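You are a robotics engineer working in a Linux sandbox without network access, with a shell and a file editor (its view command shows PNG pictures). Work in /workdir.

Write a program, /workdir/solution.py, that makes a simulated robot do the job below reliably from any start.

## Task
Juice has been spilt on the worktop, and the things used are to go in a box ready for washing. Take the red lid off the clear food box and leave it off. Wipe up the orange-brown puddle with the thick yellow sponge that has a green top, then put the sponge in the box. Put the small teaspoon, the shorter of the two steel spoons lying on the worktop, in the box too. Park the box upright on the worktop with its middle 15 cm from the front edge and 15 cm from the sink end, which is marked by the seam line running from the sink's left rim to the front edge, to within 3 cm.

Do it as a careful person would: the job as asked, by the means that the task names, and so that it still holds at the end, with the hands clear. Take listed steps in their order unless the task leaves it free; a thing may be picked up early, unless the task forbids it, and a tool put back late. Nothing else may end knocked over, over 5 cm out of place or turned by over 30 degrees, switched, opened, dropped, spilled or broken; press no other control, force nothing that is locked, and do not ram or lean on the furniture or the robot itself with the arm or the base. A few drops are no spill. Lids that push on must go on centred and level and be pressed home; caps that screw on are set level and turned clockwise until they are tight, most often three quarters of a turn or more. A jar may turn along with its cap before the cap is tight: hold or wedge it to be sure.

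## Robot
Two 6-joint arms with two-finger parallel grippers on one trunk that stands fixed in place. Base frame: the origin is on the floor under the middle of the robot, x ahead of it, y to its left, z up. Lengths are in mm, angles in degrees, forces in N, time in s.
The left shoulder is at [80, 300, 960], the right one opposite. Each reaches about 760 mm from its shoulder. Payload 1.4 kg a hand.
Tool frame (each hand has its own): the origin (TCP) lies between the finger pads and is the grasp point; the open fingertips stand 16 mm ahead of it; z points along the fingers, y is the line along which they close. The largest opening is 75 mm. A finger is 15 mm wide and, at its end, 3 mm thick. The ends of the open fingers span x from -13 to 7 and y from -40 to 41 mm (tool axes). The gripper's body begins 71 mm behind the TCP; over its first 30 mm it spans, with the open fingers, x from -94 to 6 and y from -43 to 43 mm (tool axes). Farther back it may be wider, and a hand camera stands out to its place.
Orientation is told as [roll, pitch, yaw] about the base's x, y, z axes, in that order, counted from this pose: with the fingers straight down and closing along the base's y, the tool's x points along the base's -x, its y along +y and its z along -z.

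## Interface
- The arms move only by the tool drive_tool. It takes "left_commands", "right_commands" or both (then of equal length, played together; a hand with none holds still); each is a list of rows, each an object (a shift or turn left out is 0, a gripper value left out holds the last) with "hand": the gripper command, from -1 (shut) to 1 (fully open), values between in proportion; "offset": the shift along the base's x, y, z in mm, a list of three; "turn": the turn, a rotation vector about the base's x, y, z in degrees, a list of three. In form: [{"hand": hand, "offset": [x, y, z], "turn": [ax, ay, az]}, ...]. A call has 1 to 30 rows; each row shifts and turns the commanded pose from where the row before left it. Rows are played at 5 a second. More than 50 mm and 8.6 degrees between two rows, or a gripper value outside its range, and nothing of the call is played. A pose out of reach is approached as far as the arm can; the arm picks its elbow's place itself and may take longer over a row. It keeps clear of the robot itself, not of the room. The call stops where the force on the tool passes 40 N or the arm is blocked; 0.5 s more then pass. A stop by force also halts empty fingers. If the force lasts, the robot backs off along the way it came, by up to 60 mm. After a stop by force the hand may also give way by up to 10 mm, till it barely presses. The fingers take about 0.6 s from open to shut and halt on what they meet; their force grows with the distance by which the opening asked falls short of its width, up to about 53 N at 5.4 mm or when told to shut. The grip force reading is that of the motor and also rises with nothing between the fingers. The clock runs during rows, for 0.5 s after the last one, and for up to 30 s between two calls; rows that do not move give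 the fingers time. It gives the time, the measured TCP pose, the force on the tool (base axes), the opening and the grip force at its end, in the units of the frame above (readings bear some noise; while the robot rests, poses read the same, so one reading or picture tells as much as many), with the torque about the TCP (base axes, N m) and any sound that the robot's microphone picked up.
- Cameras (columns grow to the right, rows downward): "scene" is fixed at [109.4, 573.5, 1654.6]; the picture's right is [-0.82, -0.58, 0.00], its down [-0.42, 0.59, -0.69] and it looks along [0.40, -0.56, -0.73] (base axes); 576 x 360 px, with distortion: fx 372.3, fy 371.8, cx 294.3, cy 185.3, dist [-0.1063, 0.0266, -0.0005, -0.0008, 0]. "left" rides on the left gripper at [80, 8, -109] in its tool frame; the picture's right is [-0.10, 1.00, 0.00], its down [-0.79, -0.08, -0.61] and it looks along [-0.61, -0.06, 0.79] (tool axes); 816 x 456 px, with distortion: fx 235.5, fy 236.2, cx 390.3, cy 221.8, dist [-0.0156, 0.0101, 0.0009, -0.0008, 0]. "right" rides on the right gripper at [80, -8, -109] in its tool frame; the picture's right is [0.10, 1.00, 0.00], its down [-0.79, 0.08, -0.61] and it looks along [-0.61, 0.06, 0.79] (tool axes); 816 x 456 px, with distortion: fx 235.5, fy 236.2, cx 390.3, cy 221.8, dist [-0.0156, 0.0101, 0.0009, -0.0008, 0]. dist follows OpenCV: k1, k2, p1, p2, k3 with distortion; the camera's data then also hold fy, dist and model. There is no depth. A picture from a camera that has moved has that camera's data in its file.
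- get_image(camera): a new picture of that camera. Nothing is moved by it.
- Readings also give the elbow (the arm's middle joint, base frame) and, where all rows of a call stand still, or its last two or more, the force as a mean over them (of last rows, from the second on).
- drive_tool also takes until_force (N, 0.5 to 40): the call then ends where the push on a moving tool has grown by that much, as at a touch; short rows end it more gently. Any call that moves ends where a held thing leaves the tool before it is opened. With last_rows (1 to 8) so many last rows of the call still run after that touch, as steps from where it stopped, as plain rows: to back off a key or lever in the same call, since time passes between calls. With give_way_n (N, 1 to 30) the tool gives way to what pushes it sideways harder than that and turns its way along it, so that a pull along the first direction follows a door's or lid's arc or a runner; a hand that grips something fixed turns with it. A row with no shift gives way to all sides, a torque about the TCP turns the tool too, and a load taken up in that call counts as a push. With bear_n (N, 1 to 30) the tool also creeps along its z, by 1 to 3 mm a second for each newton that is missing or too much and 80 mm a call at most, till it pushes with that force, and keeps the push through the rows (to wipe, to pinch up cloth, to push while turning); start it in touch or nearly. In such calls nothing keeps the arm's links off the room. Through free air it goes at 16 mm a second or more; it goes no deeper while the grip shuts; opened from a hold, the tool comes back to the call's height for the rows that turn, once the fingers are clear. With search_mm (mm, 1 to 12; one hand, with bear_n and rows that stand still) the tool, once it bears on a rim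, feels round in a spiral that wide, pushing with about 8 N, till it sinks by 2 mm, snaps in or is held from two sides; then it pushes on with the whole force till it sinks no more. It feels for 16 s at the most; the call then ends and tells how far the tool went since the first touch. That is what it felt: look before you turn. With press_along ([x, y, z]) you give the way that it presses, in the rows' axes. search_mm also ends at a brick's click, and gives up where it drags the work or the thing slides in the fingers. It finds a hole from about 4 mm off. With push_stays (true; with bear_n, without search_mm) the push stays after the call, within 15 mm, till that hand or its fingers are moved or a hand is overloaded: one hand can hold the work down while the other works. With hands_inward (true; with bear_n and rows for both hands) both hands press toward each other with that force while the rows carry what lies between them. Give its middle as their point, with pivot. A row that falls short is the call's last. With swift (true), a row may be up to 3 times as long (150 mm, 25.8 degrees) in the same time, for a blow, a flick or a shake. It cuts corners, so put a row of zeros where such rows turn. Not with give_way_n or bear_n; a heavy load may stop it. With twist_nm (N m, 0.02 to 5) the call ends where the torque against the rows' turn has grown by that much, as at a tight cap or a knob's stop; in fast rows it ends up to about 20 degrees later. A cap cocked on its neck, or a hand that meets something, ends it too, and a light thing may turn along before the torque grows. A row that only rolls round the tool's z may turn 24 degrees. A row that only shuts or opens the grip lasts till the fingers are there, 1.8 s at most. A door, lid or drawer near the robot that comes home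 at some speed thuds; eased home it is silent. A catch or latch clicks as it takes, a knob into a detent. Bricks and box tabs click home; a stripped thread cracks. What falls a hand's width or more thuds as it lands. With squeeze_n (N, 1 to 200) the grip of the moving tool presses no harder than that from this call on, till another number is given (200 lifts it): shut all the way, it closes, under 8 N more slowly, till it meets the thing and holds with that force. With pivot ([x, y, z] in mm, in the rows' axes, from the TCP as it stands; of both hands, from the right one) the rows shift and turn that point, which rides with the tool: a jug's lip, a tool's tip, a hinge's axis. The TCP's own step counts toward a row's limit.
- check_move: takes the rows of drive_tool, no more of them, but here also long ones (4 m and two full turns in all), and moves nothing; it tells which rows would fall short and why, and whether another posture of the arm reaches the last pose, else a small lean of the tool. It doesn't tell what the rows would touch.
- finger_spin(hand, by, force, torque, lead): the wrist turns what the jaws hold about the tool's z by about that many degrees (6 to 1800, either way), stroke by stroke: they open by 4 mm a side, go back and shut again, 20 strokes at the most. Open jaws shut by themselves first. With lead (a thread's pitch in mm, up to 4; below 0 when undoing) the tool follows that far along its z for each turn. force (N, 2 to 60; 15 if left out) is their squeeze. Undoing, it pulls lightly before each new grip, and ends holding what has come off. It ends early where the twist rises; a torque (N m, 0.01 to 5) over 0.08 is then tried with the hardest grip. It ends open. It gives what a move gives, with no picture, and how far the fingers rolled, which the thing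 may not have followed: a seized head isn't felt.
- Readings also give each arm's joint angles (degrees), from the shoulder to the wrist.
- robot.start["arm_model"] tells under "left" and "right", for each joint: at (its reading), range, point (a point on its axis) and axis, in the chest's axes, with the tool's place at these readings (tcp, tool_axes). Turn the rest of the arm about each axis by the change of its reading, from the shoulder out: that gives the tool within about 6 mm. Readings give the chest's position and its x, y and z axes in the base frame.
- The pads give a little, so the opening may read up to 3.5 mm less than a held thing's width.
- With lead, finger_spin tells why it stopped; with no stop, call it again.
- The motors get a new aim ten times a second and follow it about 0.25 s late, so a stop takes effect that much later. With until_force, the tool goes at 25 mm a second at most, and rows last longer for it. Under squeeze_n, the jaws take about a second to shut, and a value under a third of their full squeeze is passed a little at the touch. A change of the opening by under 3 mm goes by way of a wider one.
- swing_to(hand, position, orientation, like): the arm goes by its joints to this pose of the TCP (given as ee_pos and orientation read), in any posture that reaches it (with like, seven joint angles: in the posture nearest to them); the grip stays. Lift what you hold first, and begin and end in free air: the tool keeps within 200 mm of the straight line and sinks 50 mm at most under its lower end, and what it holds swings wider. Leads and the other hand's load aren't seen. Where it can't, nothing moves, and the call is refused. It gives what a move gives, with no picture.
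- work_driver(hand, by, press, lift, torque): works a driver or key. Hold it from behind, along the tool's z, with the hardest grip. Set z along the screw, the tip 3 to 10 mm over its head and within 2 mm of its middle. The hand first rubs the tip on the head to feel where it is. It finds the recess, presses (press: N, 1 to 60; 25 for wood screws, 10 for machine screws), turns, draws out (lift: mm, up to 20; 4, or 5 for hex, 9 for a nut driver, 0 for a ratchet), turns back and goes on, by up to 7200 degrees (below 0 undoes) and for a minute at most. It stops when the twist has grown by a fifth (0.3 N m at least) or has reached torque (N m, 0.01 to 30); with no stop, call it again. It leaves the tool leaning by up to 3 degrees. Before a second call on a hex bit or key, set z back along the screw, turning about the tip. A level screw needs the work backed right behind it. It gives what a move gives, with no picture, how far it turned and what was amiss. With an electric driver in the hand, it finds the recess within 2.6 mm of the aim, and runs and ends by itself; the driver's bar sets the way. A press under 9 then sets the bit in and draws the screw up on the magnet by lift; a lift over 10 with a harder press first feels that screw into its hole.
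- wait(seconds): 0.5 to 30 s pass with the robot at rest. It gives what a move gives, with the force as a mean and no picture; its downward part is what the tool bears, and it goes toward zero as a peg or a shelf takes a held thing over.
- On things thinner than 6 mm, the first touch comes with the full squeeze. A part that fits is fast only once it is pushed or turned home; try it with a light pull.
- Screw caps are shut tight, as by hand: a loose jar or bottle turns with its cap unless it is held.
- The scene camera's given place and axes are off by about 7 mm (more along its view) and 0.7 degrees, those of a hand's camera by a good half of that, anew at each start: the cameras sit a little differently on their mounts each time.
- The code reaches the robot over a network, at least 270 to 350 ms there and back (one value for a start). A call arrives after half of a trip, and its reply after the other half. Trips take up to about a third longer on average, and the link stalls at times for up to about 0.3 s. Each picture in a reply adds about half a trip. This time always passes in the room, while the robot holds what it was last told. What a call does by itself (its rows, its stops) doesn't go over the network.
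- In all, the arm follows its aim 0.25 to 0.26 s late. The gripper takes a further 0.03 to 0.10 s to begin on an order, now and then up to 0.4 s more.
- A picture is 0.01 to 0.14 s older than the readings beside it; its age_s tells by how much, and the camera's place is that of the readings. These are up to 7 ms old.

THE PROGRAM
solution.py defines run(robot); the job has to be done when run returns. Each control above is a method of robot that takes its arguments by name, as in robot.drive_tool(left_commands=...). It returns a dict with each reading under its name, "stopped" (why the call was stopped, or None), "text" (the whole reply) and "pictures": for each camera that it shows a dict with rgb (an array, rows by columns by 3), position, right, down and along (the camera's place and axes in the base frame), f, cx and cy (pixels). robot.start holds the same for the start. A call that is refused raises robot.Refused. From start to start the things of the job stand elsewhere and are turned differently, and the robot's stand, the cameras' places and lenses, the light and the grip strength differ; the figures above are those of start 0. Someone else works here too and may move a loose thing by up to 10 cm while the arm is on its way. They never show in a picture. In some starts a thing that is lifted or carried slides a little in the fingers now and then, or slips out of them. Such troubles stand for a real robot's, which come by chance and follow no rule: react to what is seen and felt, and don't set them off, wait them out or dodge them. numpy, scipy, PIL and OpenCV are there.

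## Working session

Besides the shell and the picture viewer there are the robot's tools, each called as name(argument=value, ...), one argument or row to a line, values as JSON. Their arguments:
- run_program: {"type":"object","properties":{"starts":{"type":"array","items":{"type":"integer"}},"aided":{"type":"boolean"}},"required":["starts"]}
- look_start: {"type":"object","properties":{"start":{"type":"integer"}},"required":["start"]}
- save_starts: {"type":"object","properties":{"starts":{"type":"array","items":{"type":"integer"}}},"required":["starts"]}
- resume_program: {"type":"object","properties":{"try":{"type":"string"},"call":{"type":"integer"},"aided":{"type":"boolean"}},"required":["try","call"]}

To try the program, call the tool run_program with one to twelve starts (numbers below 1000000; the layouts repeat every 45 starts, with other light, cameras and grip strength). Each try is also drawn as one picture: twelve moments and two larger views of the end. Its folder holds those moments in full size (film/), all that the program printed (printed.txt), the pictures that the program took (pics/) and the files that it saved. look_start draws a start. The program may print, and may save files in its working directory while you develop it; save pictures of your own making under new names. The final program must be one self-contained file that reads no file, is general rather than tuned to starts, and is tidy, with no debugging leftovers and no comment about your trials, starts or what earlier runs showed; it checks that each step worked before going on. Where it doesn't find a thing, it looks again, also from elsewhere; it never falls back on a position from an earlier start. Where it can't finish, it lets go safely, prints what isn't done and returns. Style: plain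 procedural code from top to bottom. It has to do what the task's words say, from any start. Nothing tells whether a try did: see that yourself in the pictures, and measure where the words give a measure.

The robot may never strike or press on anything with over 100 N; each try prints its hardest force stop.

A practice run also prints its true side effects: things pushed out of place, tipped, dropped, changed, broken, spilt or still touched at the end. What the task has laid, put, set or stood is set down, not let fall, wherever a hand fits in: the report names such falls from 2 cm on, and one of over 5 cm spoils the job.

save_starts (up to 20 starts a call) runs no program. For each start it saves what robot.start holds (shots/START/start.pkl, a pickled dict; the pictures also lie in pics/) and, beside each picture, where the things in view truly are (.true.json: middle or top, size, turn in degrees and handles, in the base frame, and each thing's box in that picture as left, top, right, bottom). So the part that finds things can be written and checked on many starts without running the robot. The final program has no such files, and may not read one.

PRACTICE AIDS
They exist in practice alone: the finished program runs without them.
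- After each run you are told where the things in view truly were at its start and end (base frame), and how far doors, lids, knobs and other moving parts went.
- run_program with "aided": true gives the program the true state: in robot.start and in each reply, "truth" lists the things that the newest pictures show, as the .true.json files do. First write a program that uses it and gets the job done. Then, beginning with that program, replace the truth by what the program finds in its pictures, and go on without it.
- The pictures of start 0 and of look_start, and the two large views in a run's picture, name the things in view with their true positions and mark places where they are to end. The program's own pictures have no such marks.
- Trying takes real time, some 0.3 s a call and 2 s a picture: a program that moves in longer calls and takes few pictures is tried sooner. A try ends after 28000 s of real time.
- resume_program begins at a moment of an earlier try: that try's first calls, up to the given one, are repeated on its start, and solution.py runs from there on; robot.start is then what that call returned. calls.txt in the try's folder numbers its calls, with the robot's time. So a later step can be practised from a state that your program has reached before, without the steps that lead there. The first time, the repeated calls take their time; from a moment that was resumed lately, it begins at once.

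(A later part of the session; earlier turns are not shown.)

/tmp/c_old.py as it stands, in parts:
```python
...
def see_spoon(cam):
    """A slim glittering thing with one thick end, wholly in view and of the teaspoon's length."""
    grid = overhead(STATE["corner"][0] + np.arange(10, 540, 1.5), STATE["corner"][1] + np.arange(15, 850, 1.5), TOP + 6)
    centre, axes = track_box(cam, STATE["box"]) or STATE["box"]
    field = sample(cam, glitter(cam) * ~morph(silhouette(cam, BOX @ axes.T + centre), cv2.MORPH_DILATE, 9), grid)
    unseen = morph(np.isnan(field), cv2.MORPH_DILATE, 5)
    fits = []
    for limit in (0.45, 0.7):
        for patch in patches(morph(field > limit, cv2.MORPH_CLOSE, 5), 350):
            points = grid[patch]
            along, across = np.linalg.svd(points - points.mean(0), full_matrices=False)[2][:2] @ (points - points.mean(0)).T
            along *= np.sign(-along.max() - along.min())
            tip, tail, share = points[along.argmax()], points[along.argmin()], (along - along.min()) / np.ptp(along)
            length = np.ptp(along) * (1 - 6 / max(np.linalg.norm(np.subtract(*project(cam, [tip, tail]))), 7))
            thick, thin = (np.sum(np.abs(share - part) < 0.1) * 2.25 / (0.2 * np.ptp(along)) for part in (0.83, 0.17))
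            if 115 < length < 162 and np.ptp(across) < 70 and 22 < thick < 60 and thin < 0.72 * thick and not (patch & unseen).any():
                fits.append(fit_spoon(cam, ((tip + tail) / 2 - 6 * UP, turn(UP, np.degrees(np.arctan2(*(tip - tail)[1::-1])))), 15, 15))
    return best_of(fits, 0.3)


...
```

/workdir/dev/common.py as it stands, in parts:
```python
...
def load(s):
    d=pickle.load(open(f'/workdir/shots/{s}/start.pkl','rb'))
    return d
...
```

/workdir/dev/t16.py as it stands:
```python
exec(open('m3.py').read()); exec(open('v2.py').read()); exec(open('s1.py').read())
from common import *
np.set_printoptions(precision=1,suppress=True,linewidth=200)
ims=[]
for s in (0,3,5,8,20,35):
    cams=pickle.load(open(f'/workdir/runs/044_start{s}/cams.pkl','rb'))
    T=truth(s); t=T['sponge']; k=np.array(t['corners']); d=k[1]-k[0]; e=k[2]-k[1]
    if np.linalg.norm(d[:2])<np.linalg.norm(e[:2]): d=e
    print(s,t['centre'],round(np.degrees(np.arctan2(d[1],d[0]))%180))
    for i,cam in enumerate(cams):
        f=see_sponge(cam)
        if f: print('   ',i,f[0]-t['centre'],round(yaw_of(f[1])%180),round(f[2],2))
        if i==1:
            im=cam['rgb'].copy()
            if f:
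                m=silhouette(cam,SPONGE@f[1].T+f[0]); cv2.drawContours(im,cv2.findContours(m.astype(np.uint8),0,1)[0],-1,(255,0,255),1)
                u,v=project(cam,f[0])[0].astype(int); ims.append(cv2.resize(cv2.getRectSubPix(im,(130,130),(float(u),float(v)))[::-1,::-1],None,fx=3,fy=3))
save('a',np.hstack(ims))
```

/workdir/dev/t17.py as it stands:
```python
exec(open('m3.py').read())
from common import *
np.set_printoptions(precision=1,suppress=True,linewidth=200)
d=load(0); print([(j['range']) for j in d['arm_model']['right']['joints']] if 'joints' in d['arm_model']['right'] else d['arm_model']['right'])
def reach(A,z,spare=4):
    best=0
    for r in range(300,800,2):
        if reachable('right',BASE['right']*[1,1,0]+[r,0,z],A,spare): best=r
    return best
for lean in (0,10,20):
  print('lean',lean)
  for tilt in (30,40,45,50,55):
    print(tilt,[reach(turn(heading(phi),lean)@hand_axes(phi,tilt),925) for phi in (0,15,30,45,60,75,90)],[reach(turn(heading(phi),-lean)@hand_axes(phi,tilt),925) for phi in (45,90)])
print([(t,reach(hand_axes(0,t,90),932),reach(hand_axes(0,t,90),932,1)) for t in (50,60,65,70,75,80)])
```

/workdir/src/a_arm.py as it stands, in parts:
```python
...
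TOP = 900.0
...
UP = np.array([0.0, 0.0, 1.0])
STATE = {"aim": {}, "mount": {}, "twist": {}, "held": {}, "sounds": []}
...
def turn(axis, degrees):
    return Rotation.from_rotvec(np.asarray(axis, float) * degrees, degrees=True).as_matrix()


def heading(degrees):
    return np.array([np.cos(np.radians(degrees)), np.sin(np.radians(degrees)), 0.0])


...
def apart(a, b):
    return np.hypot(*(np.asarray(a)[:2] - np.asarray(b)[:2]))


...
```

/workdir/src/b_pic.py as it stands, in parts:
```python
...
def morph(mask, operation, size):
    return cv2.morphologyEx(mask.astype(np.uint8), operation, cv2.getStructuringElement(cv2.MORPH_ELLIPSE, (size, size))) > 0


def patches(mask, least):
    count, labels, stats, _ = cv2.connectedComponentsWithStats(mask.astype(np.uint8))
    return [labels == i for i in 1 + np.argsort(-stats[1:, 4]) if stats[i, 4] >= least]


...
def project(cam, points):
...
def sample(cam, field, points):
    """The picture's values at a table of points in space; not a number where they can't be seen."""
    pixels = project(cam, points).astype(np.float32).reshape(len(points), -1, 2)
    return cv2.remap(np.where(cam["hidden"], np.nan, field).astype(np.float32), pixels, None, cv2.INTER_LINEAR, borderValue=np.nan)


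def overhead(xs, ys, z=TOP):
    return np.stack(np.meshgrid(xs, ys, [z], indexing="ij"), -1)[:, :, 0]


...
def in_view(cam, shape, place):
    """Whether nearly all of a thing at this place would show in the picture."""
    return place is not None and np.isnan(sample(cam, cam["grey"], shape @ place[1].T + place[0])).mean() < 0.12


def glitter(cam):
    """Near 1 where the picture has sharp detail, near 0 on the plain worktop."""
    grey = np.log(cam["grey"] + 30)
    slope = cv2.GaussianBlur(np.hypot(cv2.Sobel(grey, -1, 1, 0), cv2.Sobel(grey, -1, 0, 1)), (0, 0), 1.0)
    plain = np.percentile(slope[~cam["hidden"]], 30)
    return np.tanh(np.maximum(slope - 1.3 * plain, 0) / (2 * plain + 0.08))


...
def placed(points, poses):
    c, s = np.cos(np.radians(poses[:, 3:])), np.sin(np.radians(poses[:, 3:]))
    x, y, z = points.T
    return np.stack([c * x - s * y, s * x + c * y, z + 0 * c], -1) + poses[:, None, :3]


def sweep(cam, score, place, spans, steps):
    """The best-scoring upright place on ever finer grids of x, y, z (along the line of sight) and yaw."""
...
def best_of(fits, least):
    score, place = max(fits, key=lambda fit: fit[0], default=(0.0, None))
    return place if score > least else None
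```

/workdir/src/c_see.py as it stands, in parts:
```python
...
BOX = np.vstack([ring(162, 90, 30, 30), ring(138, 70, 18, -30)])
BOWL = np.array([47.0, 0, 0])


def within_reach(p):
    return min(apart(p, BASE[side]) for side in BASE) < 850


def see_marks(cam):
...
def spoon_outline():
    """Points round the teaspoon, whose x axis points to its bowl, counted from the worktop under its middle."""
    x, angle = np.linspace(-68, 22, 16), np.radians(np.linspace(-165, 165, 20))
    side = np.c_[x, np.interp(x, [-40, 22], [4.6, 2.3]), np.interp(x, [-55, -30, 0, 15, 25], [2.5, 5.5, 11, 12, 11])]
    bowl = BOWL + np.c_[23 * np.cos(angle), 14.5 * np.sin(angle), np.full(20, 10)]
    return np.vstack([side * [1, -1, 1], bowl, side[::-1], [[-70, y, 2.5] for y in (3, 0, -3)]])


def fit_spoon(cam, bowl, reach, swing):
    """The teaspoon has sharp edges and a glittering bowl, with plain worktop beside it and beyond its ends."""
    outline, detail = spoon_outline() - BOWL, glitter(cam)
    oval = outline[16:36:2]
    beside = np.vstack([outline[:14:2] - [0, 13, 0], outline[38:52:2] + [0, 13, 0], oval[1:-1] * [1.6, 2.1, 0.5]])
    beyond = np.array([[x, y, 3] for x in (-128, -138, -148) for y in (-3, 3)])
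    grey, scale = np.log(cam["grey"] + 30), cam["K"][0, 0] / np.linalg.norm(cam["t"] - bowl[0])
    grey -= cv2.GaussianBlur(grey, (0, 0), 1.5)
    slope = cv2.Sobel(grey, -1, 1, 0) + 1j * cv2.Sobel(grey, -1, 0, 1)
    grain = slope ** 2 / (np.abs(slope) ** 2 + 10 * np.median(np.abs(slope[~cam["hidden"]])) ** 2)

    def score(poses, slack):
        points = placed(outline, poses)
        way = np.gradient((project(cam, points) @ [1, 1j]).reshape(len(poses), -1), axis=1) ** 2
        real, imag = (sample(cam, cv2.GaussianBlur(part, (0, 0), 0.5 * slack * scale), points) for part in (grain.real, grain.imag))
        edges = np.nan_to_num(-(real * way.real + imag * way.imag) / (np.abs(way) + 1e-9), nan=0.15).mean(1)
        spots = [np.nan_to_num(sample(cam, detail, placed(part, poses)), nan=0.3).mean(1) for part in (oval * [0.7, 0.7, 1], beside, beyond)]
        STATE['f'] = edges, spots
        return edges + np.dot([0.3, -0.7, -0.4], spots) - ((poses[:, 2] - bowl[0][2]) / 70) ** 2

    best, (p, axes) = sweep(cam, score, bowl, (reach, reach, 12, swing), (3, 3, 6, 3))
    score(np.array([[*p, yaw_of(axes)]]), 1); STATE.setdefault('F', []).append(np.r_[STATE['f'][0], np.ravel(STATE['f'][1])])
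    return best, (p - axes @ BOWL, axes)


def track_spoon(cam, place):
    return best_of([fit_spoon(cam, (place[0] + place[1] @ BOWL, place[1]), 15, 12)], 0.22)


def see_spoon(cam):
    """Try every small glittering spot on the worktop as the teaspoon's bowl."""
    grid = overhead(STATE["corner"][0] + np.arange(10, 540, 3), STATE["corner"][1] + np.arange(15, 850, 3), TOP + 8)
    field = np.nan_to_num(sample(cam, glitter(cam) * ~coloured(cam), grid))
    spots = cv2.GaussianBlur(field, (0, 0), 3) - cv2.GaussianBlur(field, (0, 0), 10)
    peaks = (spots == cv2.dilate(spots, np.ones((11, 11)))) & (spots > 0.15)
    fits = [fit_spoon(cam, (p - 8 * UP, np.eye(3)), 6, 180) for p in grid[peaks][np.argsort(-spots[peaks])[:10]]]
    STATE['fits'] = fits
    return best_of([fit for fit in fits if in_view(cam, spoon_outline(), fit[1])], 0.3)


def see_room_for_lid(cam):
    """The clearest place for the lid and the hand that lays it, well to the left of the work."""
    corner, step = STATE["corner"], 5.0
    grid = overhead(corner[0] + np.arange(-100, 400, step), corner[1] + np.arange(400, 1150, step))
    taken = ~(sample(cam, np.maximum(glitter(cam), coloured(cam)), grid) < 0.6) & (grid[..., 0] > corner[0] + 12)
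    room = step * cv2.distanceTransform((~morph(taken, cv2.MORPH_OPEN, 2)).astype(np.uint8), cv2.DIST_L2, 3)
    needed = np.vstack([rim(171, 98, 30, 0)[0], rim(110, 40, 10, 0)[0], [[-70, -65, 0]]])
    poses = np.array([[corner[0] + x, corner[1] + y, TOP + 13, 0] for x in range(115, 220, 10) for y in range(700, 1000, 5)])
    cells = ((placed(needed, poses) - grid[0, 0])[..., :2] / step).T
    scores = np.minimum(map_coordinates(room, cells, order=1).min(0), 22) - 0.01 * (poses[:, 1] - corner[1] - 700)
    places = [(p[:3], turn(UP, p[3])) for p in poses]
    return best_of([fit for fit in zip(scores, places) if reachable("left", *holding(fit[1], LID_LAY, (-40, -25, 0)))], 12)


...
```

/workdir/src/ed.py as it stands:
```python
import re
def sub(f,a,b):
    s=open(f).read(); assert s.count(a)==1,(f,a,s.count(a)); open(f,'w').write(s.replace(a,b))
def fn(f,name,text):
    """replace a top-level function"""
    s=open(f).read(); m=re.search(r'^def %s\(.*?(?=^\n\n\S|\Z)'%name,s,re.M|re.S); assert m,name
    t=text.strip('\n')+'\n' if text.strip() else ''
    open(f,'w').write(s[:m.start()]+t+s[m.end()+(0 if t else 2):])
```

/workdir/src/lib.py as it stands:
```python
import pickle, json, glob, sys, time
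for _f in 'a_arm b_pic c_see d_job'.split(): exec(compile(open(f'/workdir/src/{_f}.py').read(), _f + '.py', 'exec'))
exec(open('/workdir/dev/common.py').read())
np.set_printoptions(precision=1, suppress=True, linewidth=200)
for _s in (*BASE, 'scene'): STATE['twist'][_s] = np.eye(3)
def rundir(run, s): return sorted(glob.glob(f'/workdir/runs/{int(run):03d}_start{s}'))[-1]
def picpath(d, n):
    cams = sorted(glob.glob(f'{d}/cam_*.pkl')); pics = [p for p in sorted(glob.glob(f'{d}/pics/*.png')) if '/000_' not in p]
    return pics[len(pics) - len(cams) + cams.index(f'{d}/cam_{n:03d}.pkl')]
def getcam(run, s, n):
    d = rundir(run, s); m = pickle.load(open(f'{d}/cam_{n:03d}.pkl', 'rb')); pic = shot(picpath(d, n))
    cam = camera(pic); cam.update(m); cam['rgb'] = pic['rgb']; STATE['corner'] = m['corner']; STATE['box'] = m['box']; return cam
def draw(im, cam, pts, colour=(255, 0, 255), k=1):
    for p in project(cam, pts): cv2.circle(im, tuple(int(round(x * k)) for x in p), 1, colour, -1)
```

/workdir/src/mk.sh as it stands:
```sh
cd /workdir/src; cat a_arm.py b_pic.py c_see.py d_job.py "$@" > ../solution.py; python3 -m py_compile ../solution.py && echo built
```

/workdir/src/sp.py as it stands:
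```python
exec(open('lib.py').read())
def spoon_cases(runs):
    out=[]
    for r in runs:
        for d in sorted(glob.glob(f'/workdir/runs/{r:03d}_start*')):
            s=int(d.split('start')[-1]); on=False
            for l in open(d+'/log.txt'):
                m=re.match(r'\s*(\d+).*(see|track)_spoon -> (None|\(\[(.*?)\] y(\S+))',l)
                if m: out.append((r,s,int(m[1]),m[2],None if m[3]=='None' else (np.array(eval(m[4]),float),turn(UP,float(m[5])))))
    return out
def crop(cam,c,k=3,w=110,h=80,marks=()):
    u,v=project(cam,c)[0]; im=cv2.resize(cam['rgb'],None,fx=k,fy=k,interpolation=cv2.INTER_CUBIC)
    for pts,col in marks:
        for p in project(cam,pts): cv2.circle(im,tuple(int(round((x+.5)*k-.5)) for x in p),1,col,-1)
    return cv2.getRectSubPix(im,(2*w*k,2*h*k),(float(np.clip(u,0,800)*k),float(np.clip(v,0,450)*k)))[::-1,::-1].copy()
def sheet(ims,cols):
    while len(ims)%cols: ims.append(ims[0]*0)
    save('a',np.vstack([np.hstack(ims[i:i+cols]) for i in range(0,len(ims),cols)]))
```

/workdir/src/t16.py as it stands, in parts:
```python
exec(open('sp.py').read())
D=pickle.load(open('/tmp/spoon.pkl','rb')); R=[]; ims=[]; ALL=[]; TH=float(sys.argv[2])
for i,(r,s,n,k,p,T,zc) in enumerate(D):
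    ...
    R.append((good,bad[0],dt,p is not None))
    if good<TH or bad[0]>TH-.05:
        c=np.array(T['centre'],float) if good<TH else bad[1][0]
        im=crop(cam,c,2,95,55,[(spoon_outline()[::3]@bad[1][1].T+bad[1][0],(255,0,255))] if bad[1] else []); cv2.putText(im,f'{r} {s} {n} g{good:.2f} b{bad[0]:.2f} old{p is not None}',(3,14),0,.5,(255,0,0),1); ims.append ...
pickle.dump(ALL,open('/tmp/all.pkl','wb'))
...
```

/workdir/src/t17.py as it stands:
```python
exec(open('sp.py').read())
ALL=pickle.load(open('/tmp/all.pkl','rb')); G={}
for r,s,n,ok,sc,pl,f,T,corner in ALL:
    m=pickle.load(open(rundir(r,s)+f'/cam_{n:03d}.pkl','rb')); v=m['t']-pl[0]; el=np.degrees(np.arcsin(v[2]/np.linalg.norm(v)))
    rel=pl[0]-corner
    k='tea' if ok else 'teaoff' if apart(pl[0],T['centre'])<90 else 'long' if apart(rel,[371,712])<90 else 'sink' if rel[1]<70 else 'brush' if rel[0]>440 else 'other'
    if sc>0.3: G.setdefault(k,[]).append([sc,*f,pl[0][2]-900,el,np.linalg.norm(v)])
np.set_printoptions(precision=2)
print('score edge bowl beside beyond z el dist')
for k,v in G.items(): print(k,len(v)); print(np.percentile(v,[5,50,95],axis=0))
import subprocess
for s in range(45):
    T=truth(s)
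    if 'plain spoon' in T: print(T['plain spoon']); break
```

```bash
cd /workdir/src; python3 - <<'E'
from ed import *
sub('c_see.py','''    beyond = np.array([[x, y, 3] for x in (-128, -138, -148) for y in (-3, 3)])
''','''    beyond = [np.array([[way * x, y, z] for x in (79, 85, 91) for y in (-2, 2)]) - BOWL for way, z in ((-1, 2), (1, 9))]
''')
sub('c_see.py','for part in (oval * [0.7, 0.7, 1], beside, beyond)]','for part in (oval * [0.7, 0.7, 1], beside, *beyond)]')
sub('c_see.py','np.dot([0.3, -0.7, -0.4], spots) - ((poses[:, 2] - bowl[0][2]) / 70) ** 2','np.dot([0.3, -0.5, -0.5, -0.5], spots) - ((poses[:, 2] - bowl[0][2]) / 45) ** 2')
sub('c_see.py','''    peaks = (spots == cv2.dilate(spots, np.ones((11, 11)))) & (spots > 0.15)
''','''    steep = cam["t"][2] - TOP > 0.44 * np.linalg.norm(grid - cam["t"], axis=2)
    peaks = (spots == cv2.dilate(spots, np.ones((11, 11)))) & (spots > 0.15) & steep
''')
sub('c_see.py','(p - 8 * UP, np.eye(3)), 6, 180)','(p - 8 * UP, np.eye(3)), 9, 180)')
E
python3 t16.py 1 0.38; python3 t17.py | head -22
```

```text
90 86 time 4.6907339440451725 old found 47.0 new 44
good [0.0, 0.0, 0.0, 0.0, 0.0, 0.0, 0.0, 0.0, 0.0, 0.0, 0.0, 0.0, 0.0, 0.0, 0.0, 0.0, 0.0, 0.0, 0.0, 0.0, 0.0, 0.0, 0.0, 0.0, 0.0, 0.0, 0.0, 0.0, 0.0, 0.0, 0.0, 0.0, 0.0, 0.0, 0.0, 0.0, 0.0, 0.0, 0.0, 0.0, 0.0, 0.0, 0.33, 0.35, 0.37, 0.38, 0.38, 0.38, 0.39, 0.4, 0.41, 0.42, 0.43, 0.43, 0.44, 0.44, 0.47, 0.48, 0.5, 0.5, 0.57, 0.58, 0.59, 0.59, 0.6, 0.6, 0.62, 0.62, 0.63, 0.63, 0.64, 0.64, 0.65, 0.66, 0.67, 0.68, 0.68, 0.7, 0.72, 0.72, 0.72, 0.75, 0.76, 0.76, 0.78, 0.78, 0.8, 0.81, 0.82, 0.85]
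bad [0.46, 0.47, 0.47, 0.47, 0.48, 0.48, 0.49, 0.49, 0.49, 0.49, 0.51, 0.51, 0.51, 0.51, 0.51, 0.51, 0.51, 0.53, 0.54, 0.55, 0.55, 0.59, 0.63, 0.69, 0.69]
score edge bowl beside beyond z el dist
tea 51
[[  0.36   0.27   0.86   0.04   0.     0.01  -2.36  31.52 274.96]
 [  0.6    0.49   0.97   0.17   0.02   0.06   3.58  39.89 330.1 ]
 [  0.8    0.62   1.     0.39   0.06   0.3   12.47  47.61 400.53]]
teaoff 48
[[  0.3    0.1    0.62   0.1    0.     0.    -3.62  30.84 296.29]
 [  0.34   0.25   0.92   0.26   0.01   0.02   0.35  36.58 370.36]
 [  0.49   0.41   1.     0.42   0.04   0.1    3.96  46.07 461.24]]
long 98
[[  0.3    0.13   0.88   0.13   0.     0.    -4.36  24.81 385.04]
 [  0.34   0.26   0.96   0.33   0.01   0.02  -0.3   28.07 452.9 ]
 [  0.4    0.4    0.99   0.5    0.15   0.1    3.67  35.03 522.76]]
brush 31
[[  0.31   0.2    0.91   0.25   0.     0.    -3.29  24.11 444.93]
 [  0.34   0.29   0.95   0.45   0.01   0.03   0.81  26.1  502.19]
 [  0.43   0.49   1.     0.74   0.05   0.1    4.55  28.68 572.46]]
other 90
[[  0.32   0.23   0.39   0.06   0.     0.    -4.84  25.92 302.34]
 [  0.4    0.42   0.87   0.35   0.02   0.04  -0.82  32.97 430.58]
 [  0.51   0.51   0.98   0.57   0.14   0.3    4.74  46.46 541.07]]
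sink 12
```

View /workdir/v/a.png

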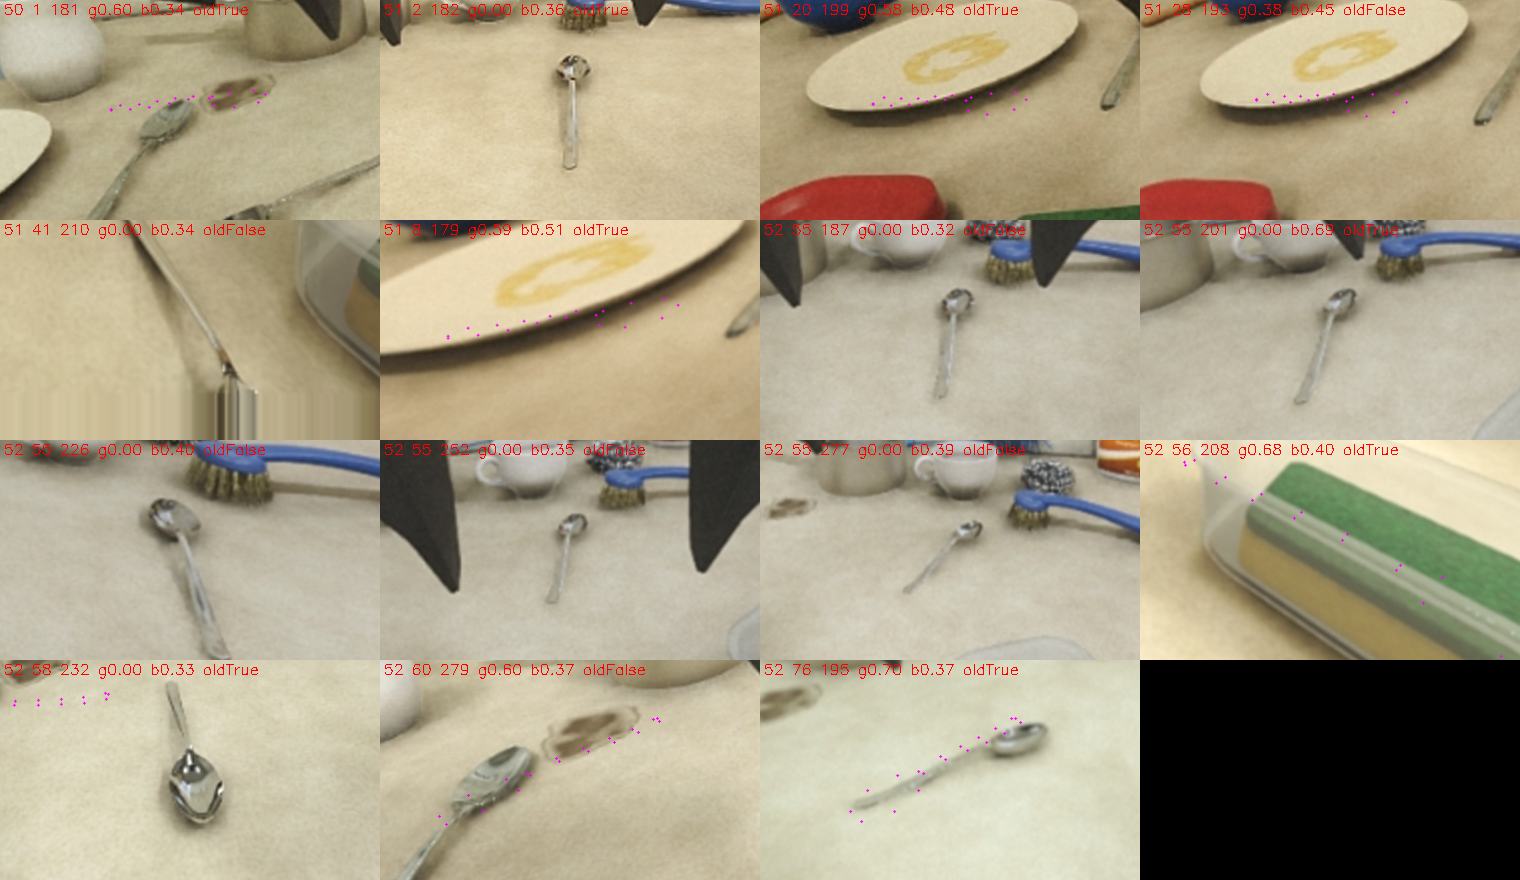

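```bash
cd /workdir/src; python3 - <<'E'
from ed import *
import re
fn('c_see.py','fit_spoon','''def fit_spoon(cam, place):
    """Lay the teaspoon's outline along the picture's sharp edges; soft ones are shadows."""
    grey, scale = np.log(cam["grey"] + 30), cam["K"][0, 0] / np.linalg.norm(cam["t"] - place[0])
    grey -= cv2.GaussianBlur(grey, (0, 0), 1.5)
    slope = cv2.Sobel(grey, -1, 1, 0) + 1j * cv2.Sobel(grey, -1, 0, 1)
    grain = slope ** 2 / (np.abs(slope) ** 2 + 10 * np.median(np.abs(slope[~cam["hidden"]])) ** 2)

    def score(poses, slack):
        points = placed(spoon_outline(), poses)
        way = np.gradient((project(cam, points) @ [1, 1j]).reshape(len(poses), -1), axis=1) ** 2
        real, imag = (sample(cam, cv2.GaussianBlur(part, (0, 0), 0.5 * slack * scale), points) for part in (grain.real, grain.imag))
        edges = np.nan_to_num(-(real * way.real + imag * way.imag) / (np.abs(way) + 1e-9), nan=0.15)
        return edges.mean(1) - ((poses[:, 2] - place[0][2]) / 70) ** 2

    return sweep(cam, score, place, (18, 18, 12, 12), (3, 3, 6, 3))
''')
fn('c_see.py','track_spoon','''def track_spoon(cam, place):
    return best_of([fit_spoon(cam, place)], 0.22)
''')
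old=open('/tmp/c_old.py').read(); body=old[old.index('def see_spoon'):old.index('def see_room_for_lid')].rstrip()+'\n'
fn('c_see.py','see_spoon',body.replace(', 15, 15))','))'))
sub('c_see.py','BOWL = np.array([47.0, 0, 0])\n','')
sub('c_see.py','bowl = BOWL + np.c_[23 * np.cos(angle)','bowl = np.c_[47 + 23 * np.cos(angle)')
E
cat > t18.py <<'E'
exec(open('sp.py').read())
D=pickle.load(open('/tmp/spoon.pkl','rb')); ims=[]
for i,(r,s,n,k,p,T,zc) in enumerate(D):
    if k!='see' or p is not None or (r,s)==(50,2) or (s==55 and n>232): continue
    cam=getcam(r,s,n); c=np.array(T['centre'],float)
    grid = overhead(STATE["corner"][0] + np.arange(10, 540, 1.5), STATE["corner"][1] + np.arange(15, 850, 1.5), TOP + 6)
    field = sample(cam, glitter(cam), grid); unseen = morph(np.isnan(field), cv2.MORPH_DILATE, 5); out=''
    for limit in (0.3,0.45, 0.7):
        P=[q for q in patches(morph(field > limit, cv2.MORPH_CLOSE, 5), 200) if np.linalg.norm((grid[q]-c)[:,:2],axis=1).min()<35]
        if not P: out+=' | none'; continue
        patch=P[0]; points = grid[patch]
        along, across = np.linalg.svd(points - points.mean(0), full_matrices=False)[2][:2] @ (points - points.mean(0)).T
        along *= np.sign(-along.max() - along.min())
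        tip, tail, share = points[along.argmax()], points[along.argmin()], (along - along.min()) / np.ptp(along)
        length = np.ptp(along) * (1 - 6 / max(np.linalg.norm(np.subtract(*project(cam, [tip, tail]))), 7))
        thick, thin = (np.sum(np.abs(share - part) < 0.1) * 2.25 / (0.2 * np.ptp(along)) for part in (0.83, 0.17))
        out+=' | L%.0f A%.0f T%.0f t%.0f %s'%(length,np.ptp(across),thick,thin,'U' if (patch&unseen).any() else '')
    print(r,s,n,out)
    i0,j0=((c-grid[0,0])[:2]/1.5).astype(int); im=cv2.getRectSubPix((np.nan_to_num(field,nan=.25)*255).astype(np.uint8),(130,170),(float(j0),float(i0)))[::-1,::-1]
    im=cv2.cvtColor(cv2.resize(im,None,fx=1.4,fy=1.4),cv2.COLOR_GRAY2RGB); cv2.putText(im,f'{r} {s} {n}',(3,14),0,.5,(255,0,0),1); ims.append(im)
sheet(ims,8)
E
python3 t18.py
```

```text
51 20 182  | L124 A48 T41 t20 U | L123 A46 T37 t18 U | L122 A42 T31 t15 U
51 28 181  | L291 A184 T71 t28 U | L260 A171 T32 t45 U | L179 A49 T19 t21 U
51 28 183  | L330 A270 T116 t68  | L336 A274 T80 t48  | L341 A192 T53 t30 
51 28 187  | L253 A179 T99 t54 U | L235 A152 T95 t47 U | L236 A118 T37 t20 U
51 28 189  | L318 A248 T62 t31 U | L272 A210 T92 t26 U | L270 A159 T66 t21 U
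51 28 191  | L256 A117 T59 t18 U | L256 A115 T52 t14 U | L128 A47 T39 t17 U
51 28 193  | L247 A159 T109 t8 U | L246 A153 T97 t6 U | L148 A53 T43 t21 U
51 28 195  | L266 A178 T61 t27 U | L266 A103 T48 t22 U | L264 A102 T18 t10 U
51 28 197  | L252 A217 T126 t27 U | L234 A204 T57 t36 U | L217 A76 T25 t10 U
51 28 199  | L300 A141 T76 t25 U | L297 A137 T63 t22 U | L291 A131 T35 t16 U
51 35 184  | L125 A50 T37 t25 U | L123 A41 T35 t20 U | L122 A40 T34 t14 U
51 41 210  | L218 A146 T45 t22 U | L96 A29 T21 t20 U | L95 A24 T18 t13 U
52 55 187  | L595 A276 T86 t105 U | L592 A274 T78 t101 U | L243 A107 T51 t12 U
52 55 189  | L782 A478 T97 t99 U | L775 A467 T92 t84 U | L369 A180 T43 t37 U
52 55 193  | L718 A304 T197 t109 U | L717 A303 T182 t104 U | L69 A46 T32 t28 
52 55 195  | L308 A263 T36 t30 U | L255 A229 T79 t24 U | L255 A95 T68 t13 U
52 55 197  | L594 A278 T98 t107  | L590 A276 T90 t104  | L345 A204 T90 t51 
52 55 199  | L602 A284 T106 t114 U | L599 A282 T99 t112 U | L359 A201 T97 t53 
52 55 214  | L592 A276 T94 t114 U | L589 A274 T88 t110 U | L340 A208 T88 t51 
52 55 216  | L790 A476 T106 t105 U | L782 A450 T98 t93 U | L617 A264 T74 t88 U
52 55 220  | L709 A309 T223 t110  | L708 A309 T209 t105  | L60 A46 T35 t29 
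52 55 222  | L593 A276 T99 t104  | L589 A275 T92 t101  | L350 A203 T86 t47 
52 55 224  | L587 A241 T105 t111 U | L584 A241 T98 t109 U | L349 A206 T94 t50 
52 55 226  | L559 A266 T102 t86 U | L557 A264 T95 t79 U | L334 A183 T75 t35 U
52 55 228  | L578 A236 T105 t107 U | L573 A236 T93 t103 U | L568 A236 T98 t75 U
52 55 230  | L591 A284 T109 t111 U | L588 A282 T101 t107 U | L582 A280 T87 t100 U
52 56 233  | L172 A65 T57 t29  | L169 A61 T54 t26  | L165 A56 T48 t23 
52 60 258  | L476 A223 T43 t51 U | L417 A221 T86 t54 U | L231 A111 T66 t22 U
52 60 260  | L766 A412 T57 t39 U | L396 A219 T75 t35 U | L391 A202 T66 t31 U
52 60 264  | L402 A226 T77 t98  | L169 A53 T45 t19  | L166 A48 T40 t13 
52 60 279  | L166 A54 T49 t21  | L163 A51 T47 t18  | L163 A46 T43 t16 
```

View /workdir/v/a.png

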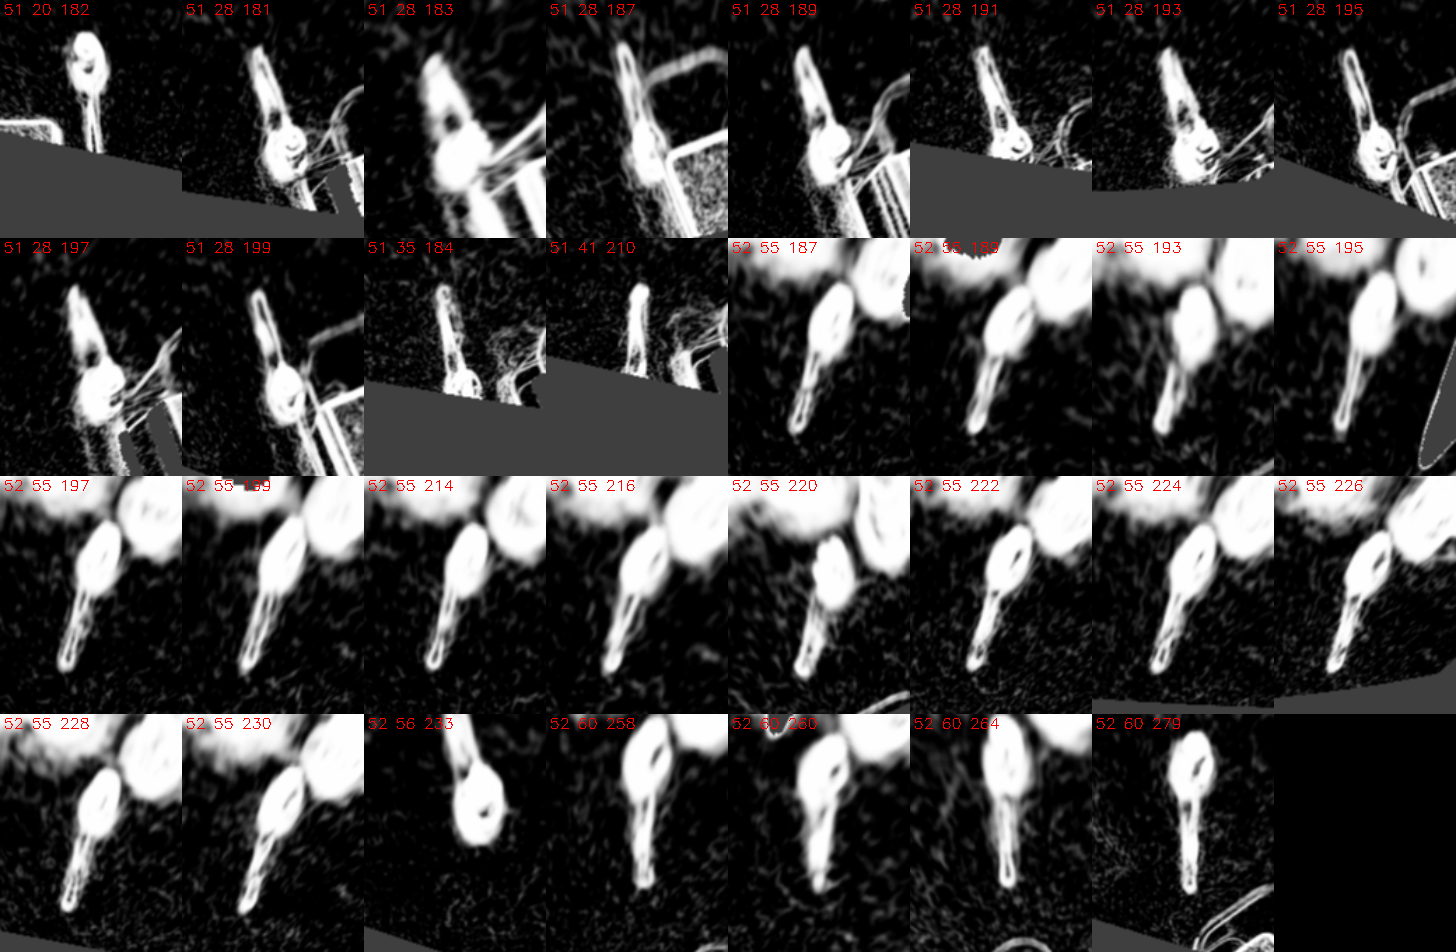

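```bash
cd /workdir/src; python3 - <<'E'
from ed import *
fn('c_see.py','see_spoon','''def see_spoon(cam):
    """A glittering bowl with a slim handle that ends where the teaspoon's does."""
    grid = overhead(STATE["corner"][0] + np.arange(10, 520, 2), STATE["corner"][1] + np.arange(40, 850, 2), TOP + 8)
    detail = glitter(cam)
    blobs = cv2.GaussianBlur(np.nan_to_num(sample(cam, detail, grid)), (0, 0), 5)
    steep = cam["t"][2] - TOP > 0.4 * np.linalg.norm(grid - cam["t"], axis=2)
    side = spoon_outline()[:16] * [1, 0, 1] - BOWL
    around_bowl = np.array([42 * heading(angle) for angle in range(-140, 141, 20)])
    parts = (side[1:6], side[6:12], side[:12] + [0, 20, 0], side[:12] - [0, 20, 0], side[:3] - [29, 0, 0], around_bowl)
    fits = []
    for bowl in grid[(blobs == cv2.dilate(blobs, np.ones((15, 15)))) & (blobs > 0.65) & steep]:
        poses = np.array([[*bowl[:2] + (x, y), TOP, yaw] for yaw in range(0, 360, 2) for x in (-3, 3) for y in (-3, 3)])
        end, neck, left, right, beyond, halo = (np.nan_to_num(sample(cam, detail, placed(part, poses)), nan=0.4).mean(1) for part in parts)
        scores = np.minimum(end, neck) - (left + right) / 2 - 1.5 * beyond - 0.7 * halo
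        axes = turn(UP, poses[scores.argmax(), 3])
        fits.append((scores.max(), (poses[scores.argmax(), :3] - axes @ BOWL, axes)))
        STATE.setdefault('F', []).append([v[scores.argmax()] for v in (end, neck, left, right, beyond, halo)])
    STATE['fits'] = fits
    place = best_of(fits, 0.2)
    return track_spoon(cam, place) if in_view(cam, spoon_outline(), place) else None
''')
sub('c_see.py','\n\n\ndef within_reach','\nBOWL = np.array([47.0, 0, 0])\n\n\ndef within_reach')
sub('c_see.py','bowl = np.c_[47 + 23 * np.cos(angle)','bowl = BOWL + np.c_[23 * np.cos(angle)')
E
sed -i 's/bad\[0\]>TH-.05/bad[0]>TH-.1/' t16.py; sed -i 's/if sc>0.3/if sc>-0.1/' t17.py; python3 t16.py 1 0.2; python3 t17.py | head -25
```

```text
90 86 time 0.23660754097832573 old found 47.0 new 82
good [0.0, 0.0, 0.0, 0.0, 0.0, 0.0, 0.0, 0.16, 0.22, 0.38, 0.46, 0.47, 0.47, 0.47, 0.48, 0.49, 0.5, 0.5, 0.51, 0.52, 0.53, 0.53, 0.54, 0.54, 0.56, 0.56, 0.57, 0.57, 0.58, 0.58, 0.58, 0.59, 0.59, 0.59, 0.6, 0.6, 0.6, 0.6, 0.6, 0.61, 0.61, 0.61, 0.62, 0.63, 0.63, 0.63, 0.64, 0.64, 0.65, 0.65, 0.65, 0.65, 0.66, 0.66, 0.66, 0.66, 0.66, 0.66, 0.67, 0.67, 0.67, 0.68, 0.68, 0.68, 0.69, 0.69, 0.7, 0.71, 0.74, 0.75, 0.75, 0.8, 0.8, 0.81, 0.82, 0.82, 0.82, 0.82, 0.83, 0.83, 0.84, 0.86, 0.87, 0.88, 0.89, 0.91, 0.91, 0.92, 0.94, 0.96]
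bad [0.49, 0.49, 0.5, 0.5, 0.51, 0.51, 0.52, 0.52, 0.52, 0.53, 0.53, 0.53, 0.53, 0.54, 0.54, 0.58, 0.58, 0.59, 0.59, 0.6, 0.62, 0.69, 0.7, 0.73, 0.91]
score edge bowl beside beyond z el dist
tea 83
[[  0.47   0.79   0.8    0.01   0.01   0.     0.01   0.    31.05 293.38]
 [  0.65   0.91   0.93   0.04   0.04   0.01   0.21   0.    35.11 379.49]
 [  0.91   0.99   1.     0.16   0.27   0.06   0.32   0.    45.65 484.97]]
teaoff 82
[[ -0.08   0.11   0.13   0.01   0.01   0.     0.04   0.    27.72 298.53]
 [  0.1    0.84   0.97   0.21   0.23   0.01   0.14   0.    34.83 383.94]
 [  0.49   1.     1.     0.85   0.94   0.13   0.66   0.    45.83 488.09]]
long 234
[[ -0.07   0.28   0.45   0.03   0.01   0.     0.13   0.    25.61 364.77]
 [  0.11   0.92   0.95   0.5    0.24   0.02   0.33   0.    30.3  426.33]
 [  0.51   1.     1.     0.94   0.86   0.25   0.53   0.    37.27 506.88]]
brush 55
[[ -0.09   0.63   0.69   0.     0.04   0.     0.29   0.    22.18 468.09]
 [ -0.01   0.9    0.92   0.38   0.37   0.02   0.5    0.    25.62 512.17]
 [  0.45   0.96   1.     0.82   0.92   0.09   0.61   0.    29.61 623.94]]
other 97
[[ -0.09   0.39   0.44   0.     0.02   0.     0.2    0.    23.57 272.39]
 [  0.05   0.78   0.82   0.3    0.34   0.01   0.36   0.    35.33 401.11]
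 [  0.33   0.99   1.     0.74   0.68   0.11   0.62   0.    50.12 600.34]]
sink 14
[[ -0.06   0.56   0.62   0.02   0.01   0.     0.18   0.    24.15 499.1 ]
 [  0.15   0.96   0.99   0.2    0.21   0.07   0.3    0.    24.92 515.16]
 [  0.45   1.     1.     0.79   0.65   0.37   0.43   0.    27.37 597.17]]
```

View /workdir/v/a.png

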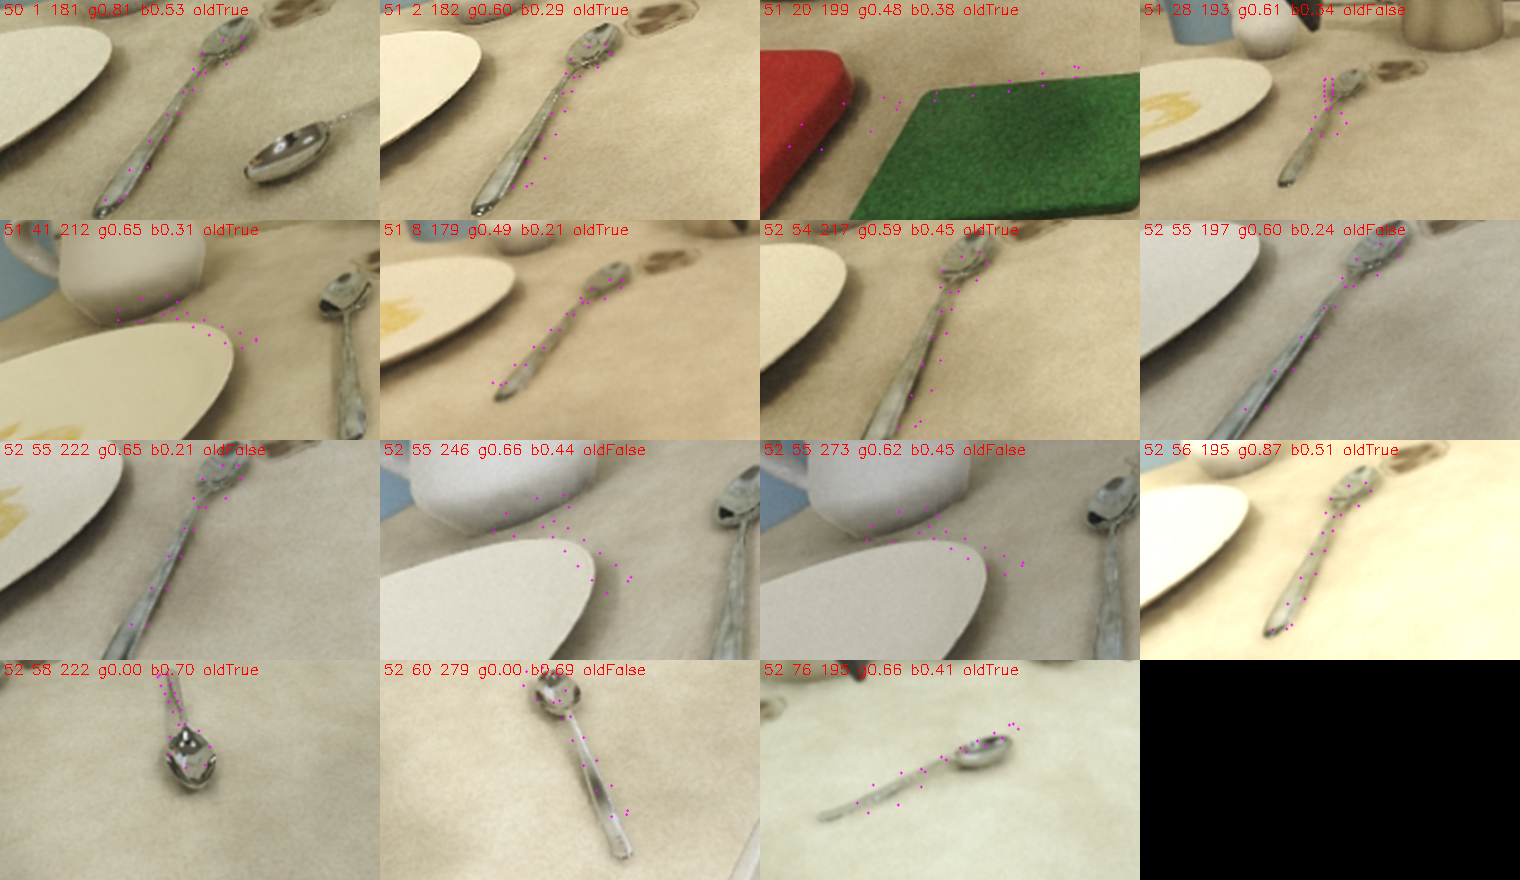

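```bash
cd /workdir/src; python3 - <<'E'
from ed import *
fn('c_see.py','see_spoon','''def spoon_at(cam, detail, bowl):
    """How much like a spoon with its bowl here the picture looks; with that spoon's place and its length."""
    axis = np.c_[np.arange(-200.0, 80, 2), np.zeros(140), np.interp(np.arange(-200, 80, 2), [-100, -40], [2.5, 10])]
    handle, halo = axis[48:80:3], np.array([42 * heading(angle) for angle in range(-140, 141, 20)])
    poses = np.array([[bowl[0] + x, bowl[1] + y, TOP, yaw] for yaw in range(0, 360, 2) for x in (-3, 3) for y in (-3, 3)])
    parts = (handle[:5], handle[5:], handle + [0, 20, 0], handle - [0, 20, 0], halo)
    end, neck, left, right, halo = (np.nan_to_num(sample(cam, detail, placed(part, poses)), nan=0.4).mean(1) for part in parts)
    scores = np.minimum(end, neck) - (left + right + halo) / 2
    best = poses[[scores.argmax()]]
    lines = np.vstack([placed(axis + [0, y, 0], best) for y in (-3, 0, 3)])
    plain = np.flatnonzero(np.nan_to_num(sample(cam, detail, lines), nan=1).max(0) < 0.45)
    tail, tip = lines[1, [max(plain[plain < 52], default=0), min(plain[plain > 100], default=-1)]]
    length = apart(tail, tip) * (1 - 6 / max(apart(*project(cam, [tail, tip])), 7))
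    return scores.max(), (np.r_[(tail + tip)[:2] / 2, TOP], turn(UP, best[0, 3])), length


def see_spoon(cam):
    """Try each glittering spot of the worktop as the bowl of a spoon that has the teaspoon's length."""
    grid = overhead(STATE["corner"][0] + np.arange(10, 520, 2), STATE["corner"][1] + np.arange(40, 850, 2), TOP + 8)
    detail = glitter(cam)
    spots = cv2.GaussianBlur(np.nan_to_num(sample(cam, detail, grid)), (0, 0), 5)
    steep = cam["t"][2] - TOP > 0.4 * np.linalg.norm(grid - cam["t"], axis=2)
    spoons = [spoon_at(cam, detail, bowl) for bowl in grid[(spots == cv2.dilate(spots, np.ones((15, 15)))) & (spots > 0.65) & steep]]
    STATE['fits'] = [s[:2] for s in spoons]; STATE['F'] = [[s[2]] for s in spoons]
    place = best_of([(score, place) for score, place, length in spoons if 120 < length < 162], 0.45)
    return track_spoon(cam, place) if in_view(cam, spoon_outline(), place) else None
''')
sub('c_see.py','\nBOWL = np.array([47.0, 0, 0])\n','\n')
sub('c_see.py','bowl = BOWL + np.c_[23 * np.cos(angle)','bowl = np.c_[47 + 23 * np.cos(angle)')
E
python3 t16.py 1 0.2 >/dev/null; cat > t17.py <<'E'
exec(open('sp.py').read())
ALL=pickle.load(open('/tmp/all.pkl','rb')); G={}
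for r,s,n,ok,sc,pl,f,T,corner in ALL:
    rel=pl[0]-corner
    k='tea' if ok else 'teaoff' if apart(pl[0],T['centre'])<90 else 'long' if apart(rel,[371,712])<90 else 'sink' if rel[1]<70 else 'brush' if rel[0]>440 else 'other'
    if sc>0.3: G.setdefault(k,[]).append([sc,f[0],r,s,n])
for k,v in G.items():
    v=np.array(v); print(k,len(v),'score',np.percentile(v[:,0],[0,5,50,95,100]).round(2).tolist(),'len',np.percentile(v[:,1],[0,5,25,50,75,95,100]).round())
    if k!='tea': print('   pass',[(round(a,2),round(b),int(c),int(d),int(e)) for a,b,c,d,e in v.tolist() if 115<b<168 and a>0.38])
E
python3 t17.py
```

```text
tea 82 score [0.42, 0.53, 0.73, 0.93, 0.98] len [120. 140. 144. 149. 165. 179. 193.]
long 222 score [0.3, 0.33, 0.61, 0.79, 0.86] len [139. 166. 200. 210. 225. 254. 276.]
   pass [(0.38, 139, 51, 28, 193), (0.41, 167, 51, 35, 186), (0.45, 166, 52, 55, 199), (0.7, 152, 52, 55, 222), (0.65, 142, 52, 55, 226), (0.53, 160, 52, 55, 256), (0.65, 149, 52, 55, 256), (0.56, 160, 52, 55, 283), (0.46, 165, 52, 76, 208)]
teaoff 37 score [0.3, 0.33, 0.44, 0.72, 0.89] len [110. 130. 143. 150. 158. 175. 232.]
   pass [(0.49, 155, 51, 0, 189), (0.51, 159, 51, 2, 223), (0.52, 147, 51, 5, 200), (0.52, 145, 51, 5, 209), (0.43, 140, 51, 6, 181), (0.51, 142, 52, 54, 177), (0.42, 148, 52, 54, 184), (0.44, 154, 52, 54, 197), (0.47, 158, 52, 54, 207), (0.46, 158, 52, 54, 217), (0.49, 153, 52, 54, 230), (0.49, 158, 52, 55, 220), (0.38, 129, 52, 55, 250), (0.45, 132, 52, 55, 277), (0.4, 130, 52, 56, 208), (0.83, 158, 52, 56, 223), (0.39, 143, 52, 58, 222), (0.42, 149, 52, 58, 232), (0.5, 166, 52, 60, 258), (0.41, 155, 52, 60, 260), (0.48, 162, 52, 60, 266), (0.47, 165, 52, 60, 279), (0.39, 156, 52, 60, 281), (0.44, 141, 52, 69, 179), (0.41, 143, 52, 69, 192), (0.49, 149, 52, 76, 195)]
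other 35 score [0.3, 0.31, 0.43, 0.68, 0.76] len [115. 117. 126. 137. 168. 204. 221.]
   pass [(0.5, 131, 51, 20, 199), (0.43, 122, 51, 20, 199), (0.74, 141, 51, 28, 187), (0.57, 153, 51, 28, 187), (0.5, 157, 51, 28, 187), (0.4, 120, 51, 28, 189), (0.48, 132, 51, 28, 197), (0.52, 118, 51, 28, 197), (0.41, 165, 52, 55, 195), (0.5, 143, 52, 55, 230), (0.44, 129, 52, 55, 252), (0.63, 124, 52, 56, 223), (0.76, 133, 52, 56, 233), (0.54, 118, 52, 60, 281), (0.66, 134, 52, 61, 214), (0.43, 163, 52, 69, 192)]
brush 21 score [0.3, 0.31, 0.51, 0.61, 0.63] len [155. 160. 183. 207. 226. 237. 248.]
   pass [(0.59, 160, 51, 20, 184), (0.47, 155, 52, 56, 235), (0.61, 168, 52, 58, 222)]
sink 18 score [0.3, 0.3, 0.62, 0.76, 0.78] len [151. 153. 230. 259. 271. 274. 274.]
   pass [(0.67, 151, 52, 55, 201), (0.62, 154, 52, 55, 258), (0.63, 154, 52, 55, 285)]
```

```bash
cd /workdir/src; cat > t19.py <<'E'
exec(open('sp.py').read())
ALL=pickle.load(open('/tmp/all.pkl','rb')); ims=[]
for r,s,n,ok,sc,pl,f,T,corner in ALL:
    if (not ok and sc>0.55 and 120<f[0]<168) or (ok and f[0]>166):
        cam=getcam(r,s,n); im=crop(cam,pl[0],1,120,85,[(spoon_outline()[::4]@pl[1].T+pl[0],(255,0,255))]); cv2.putText(im,f'{s} {n} {ok} {sc:.2f} L{f[0]:.0f}',(3,14),0,.45,(255,0,0),1); ims.append((ok,im))
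print(len(ims)); sheet([i for o,i in sorted(ims,key=lambda x:x[0])][:30],6)
E
python3 t19.py
```

```text
34
```

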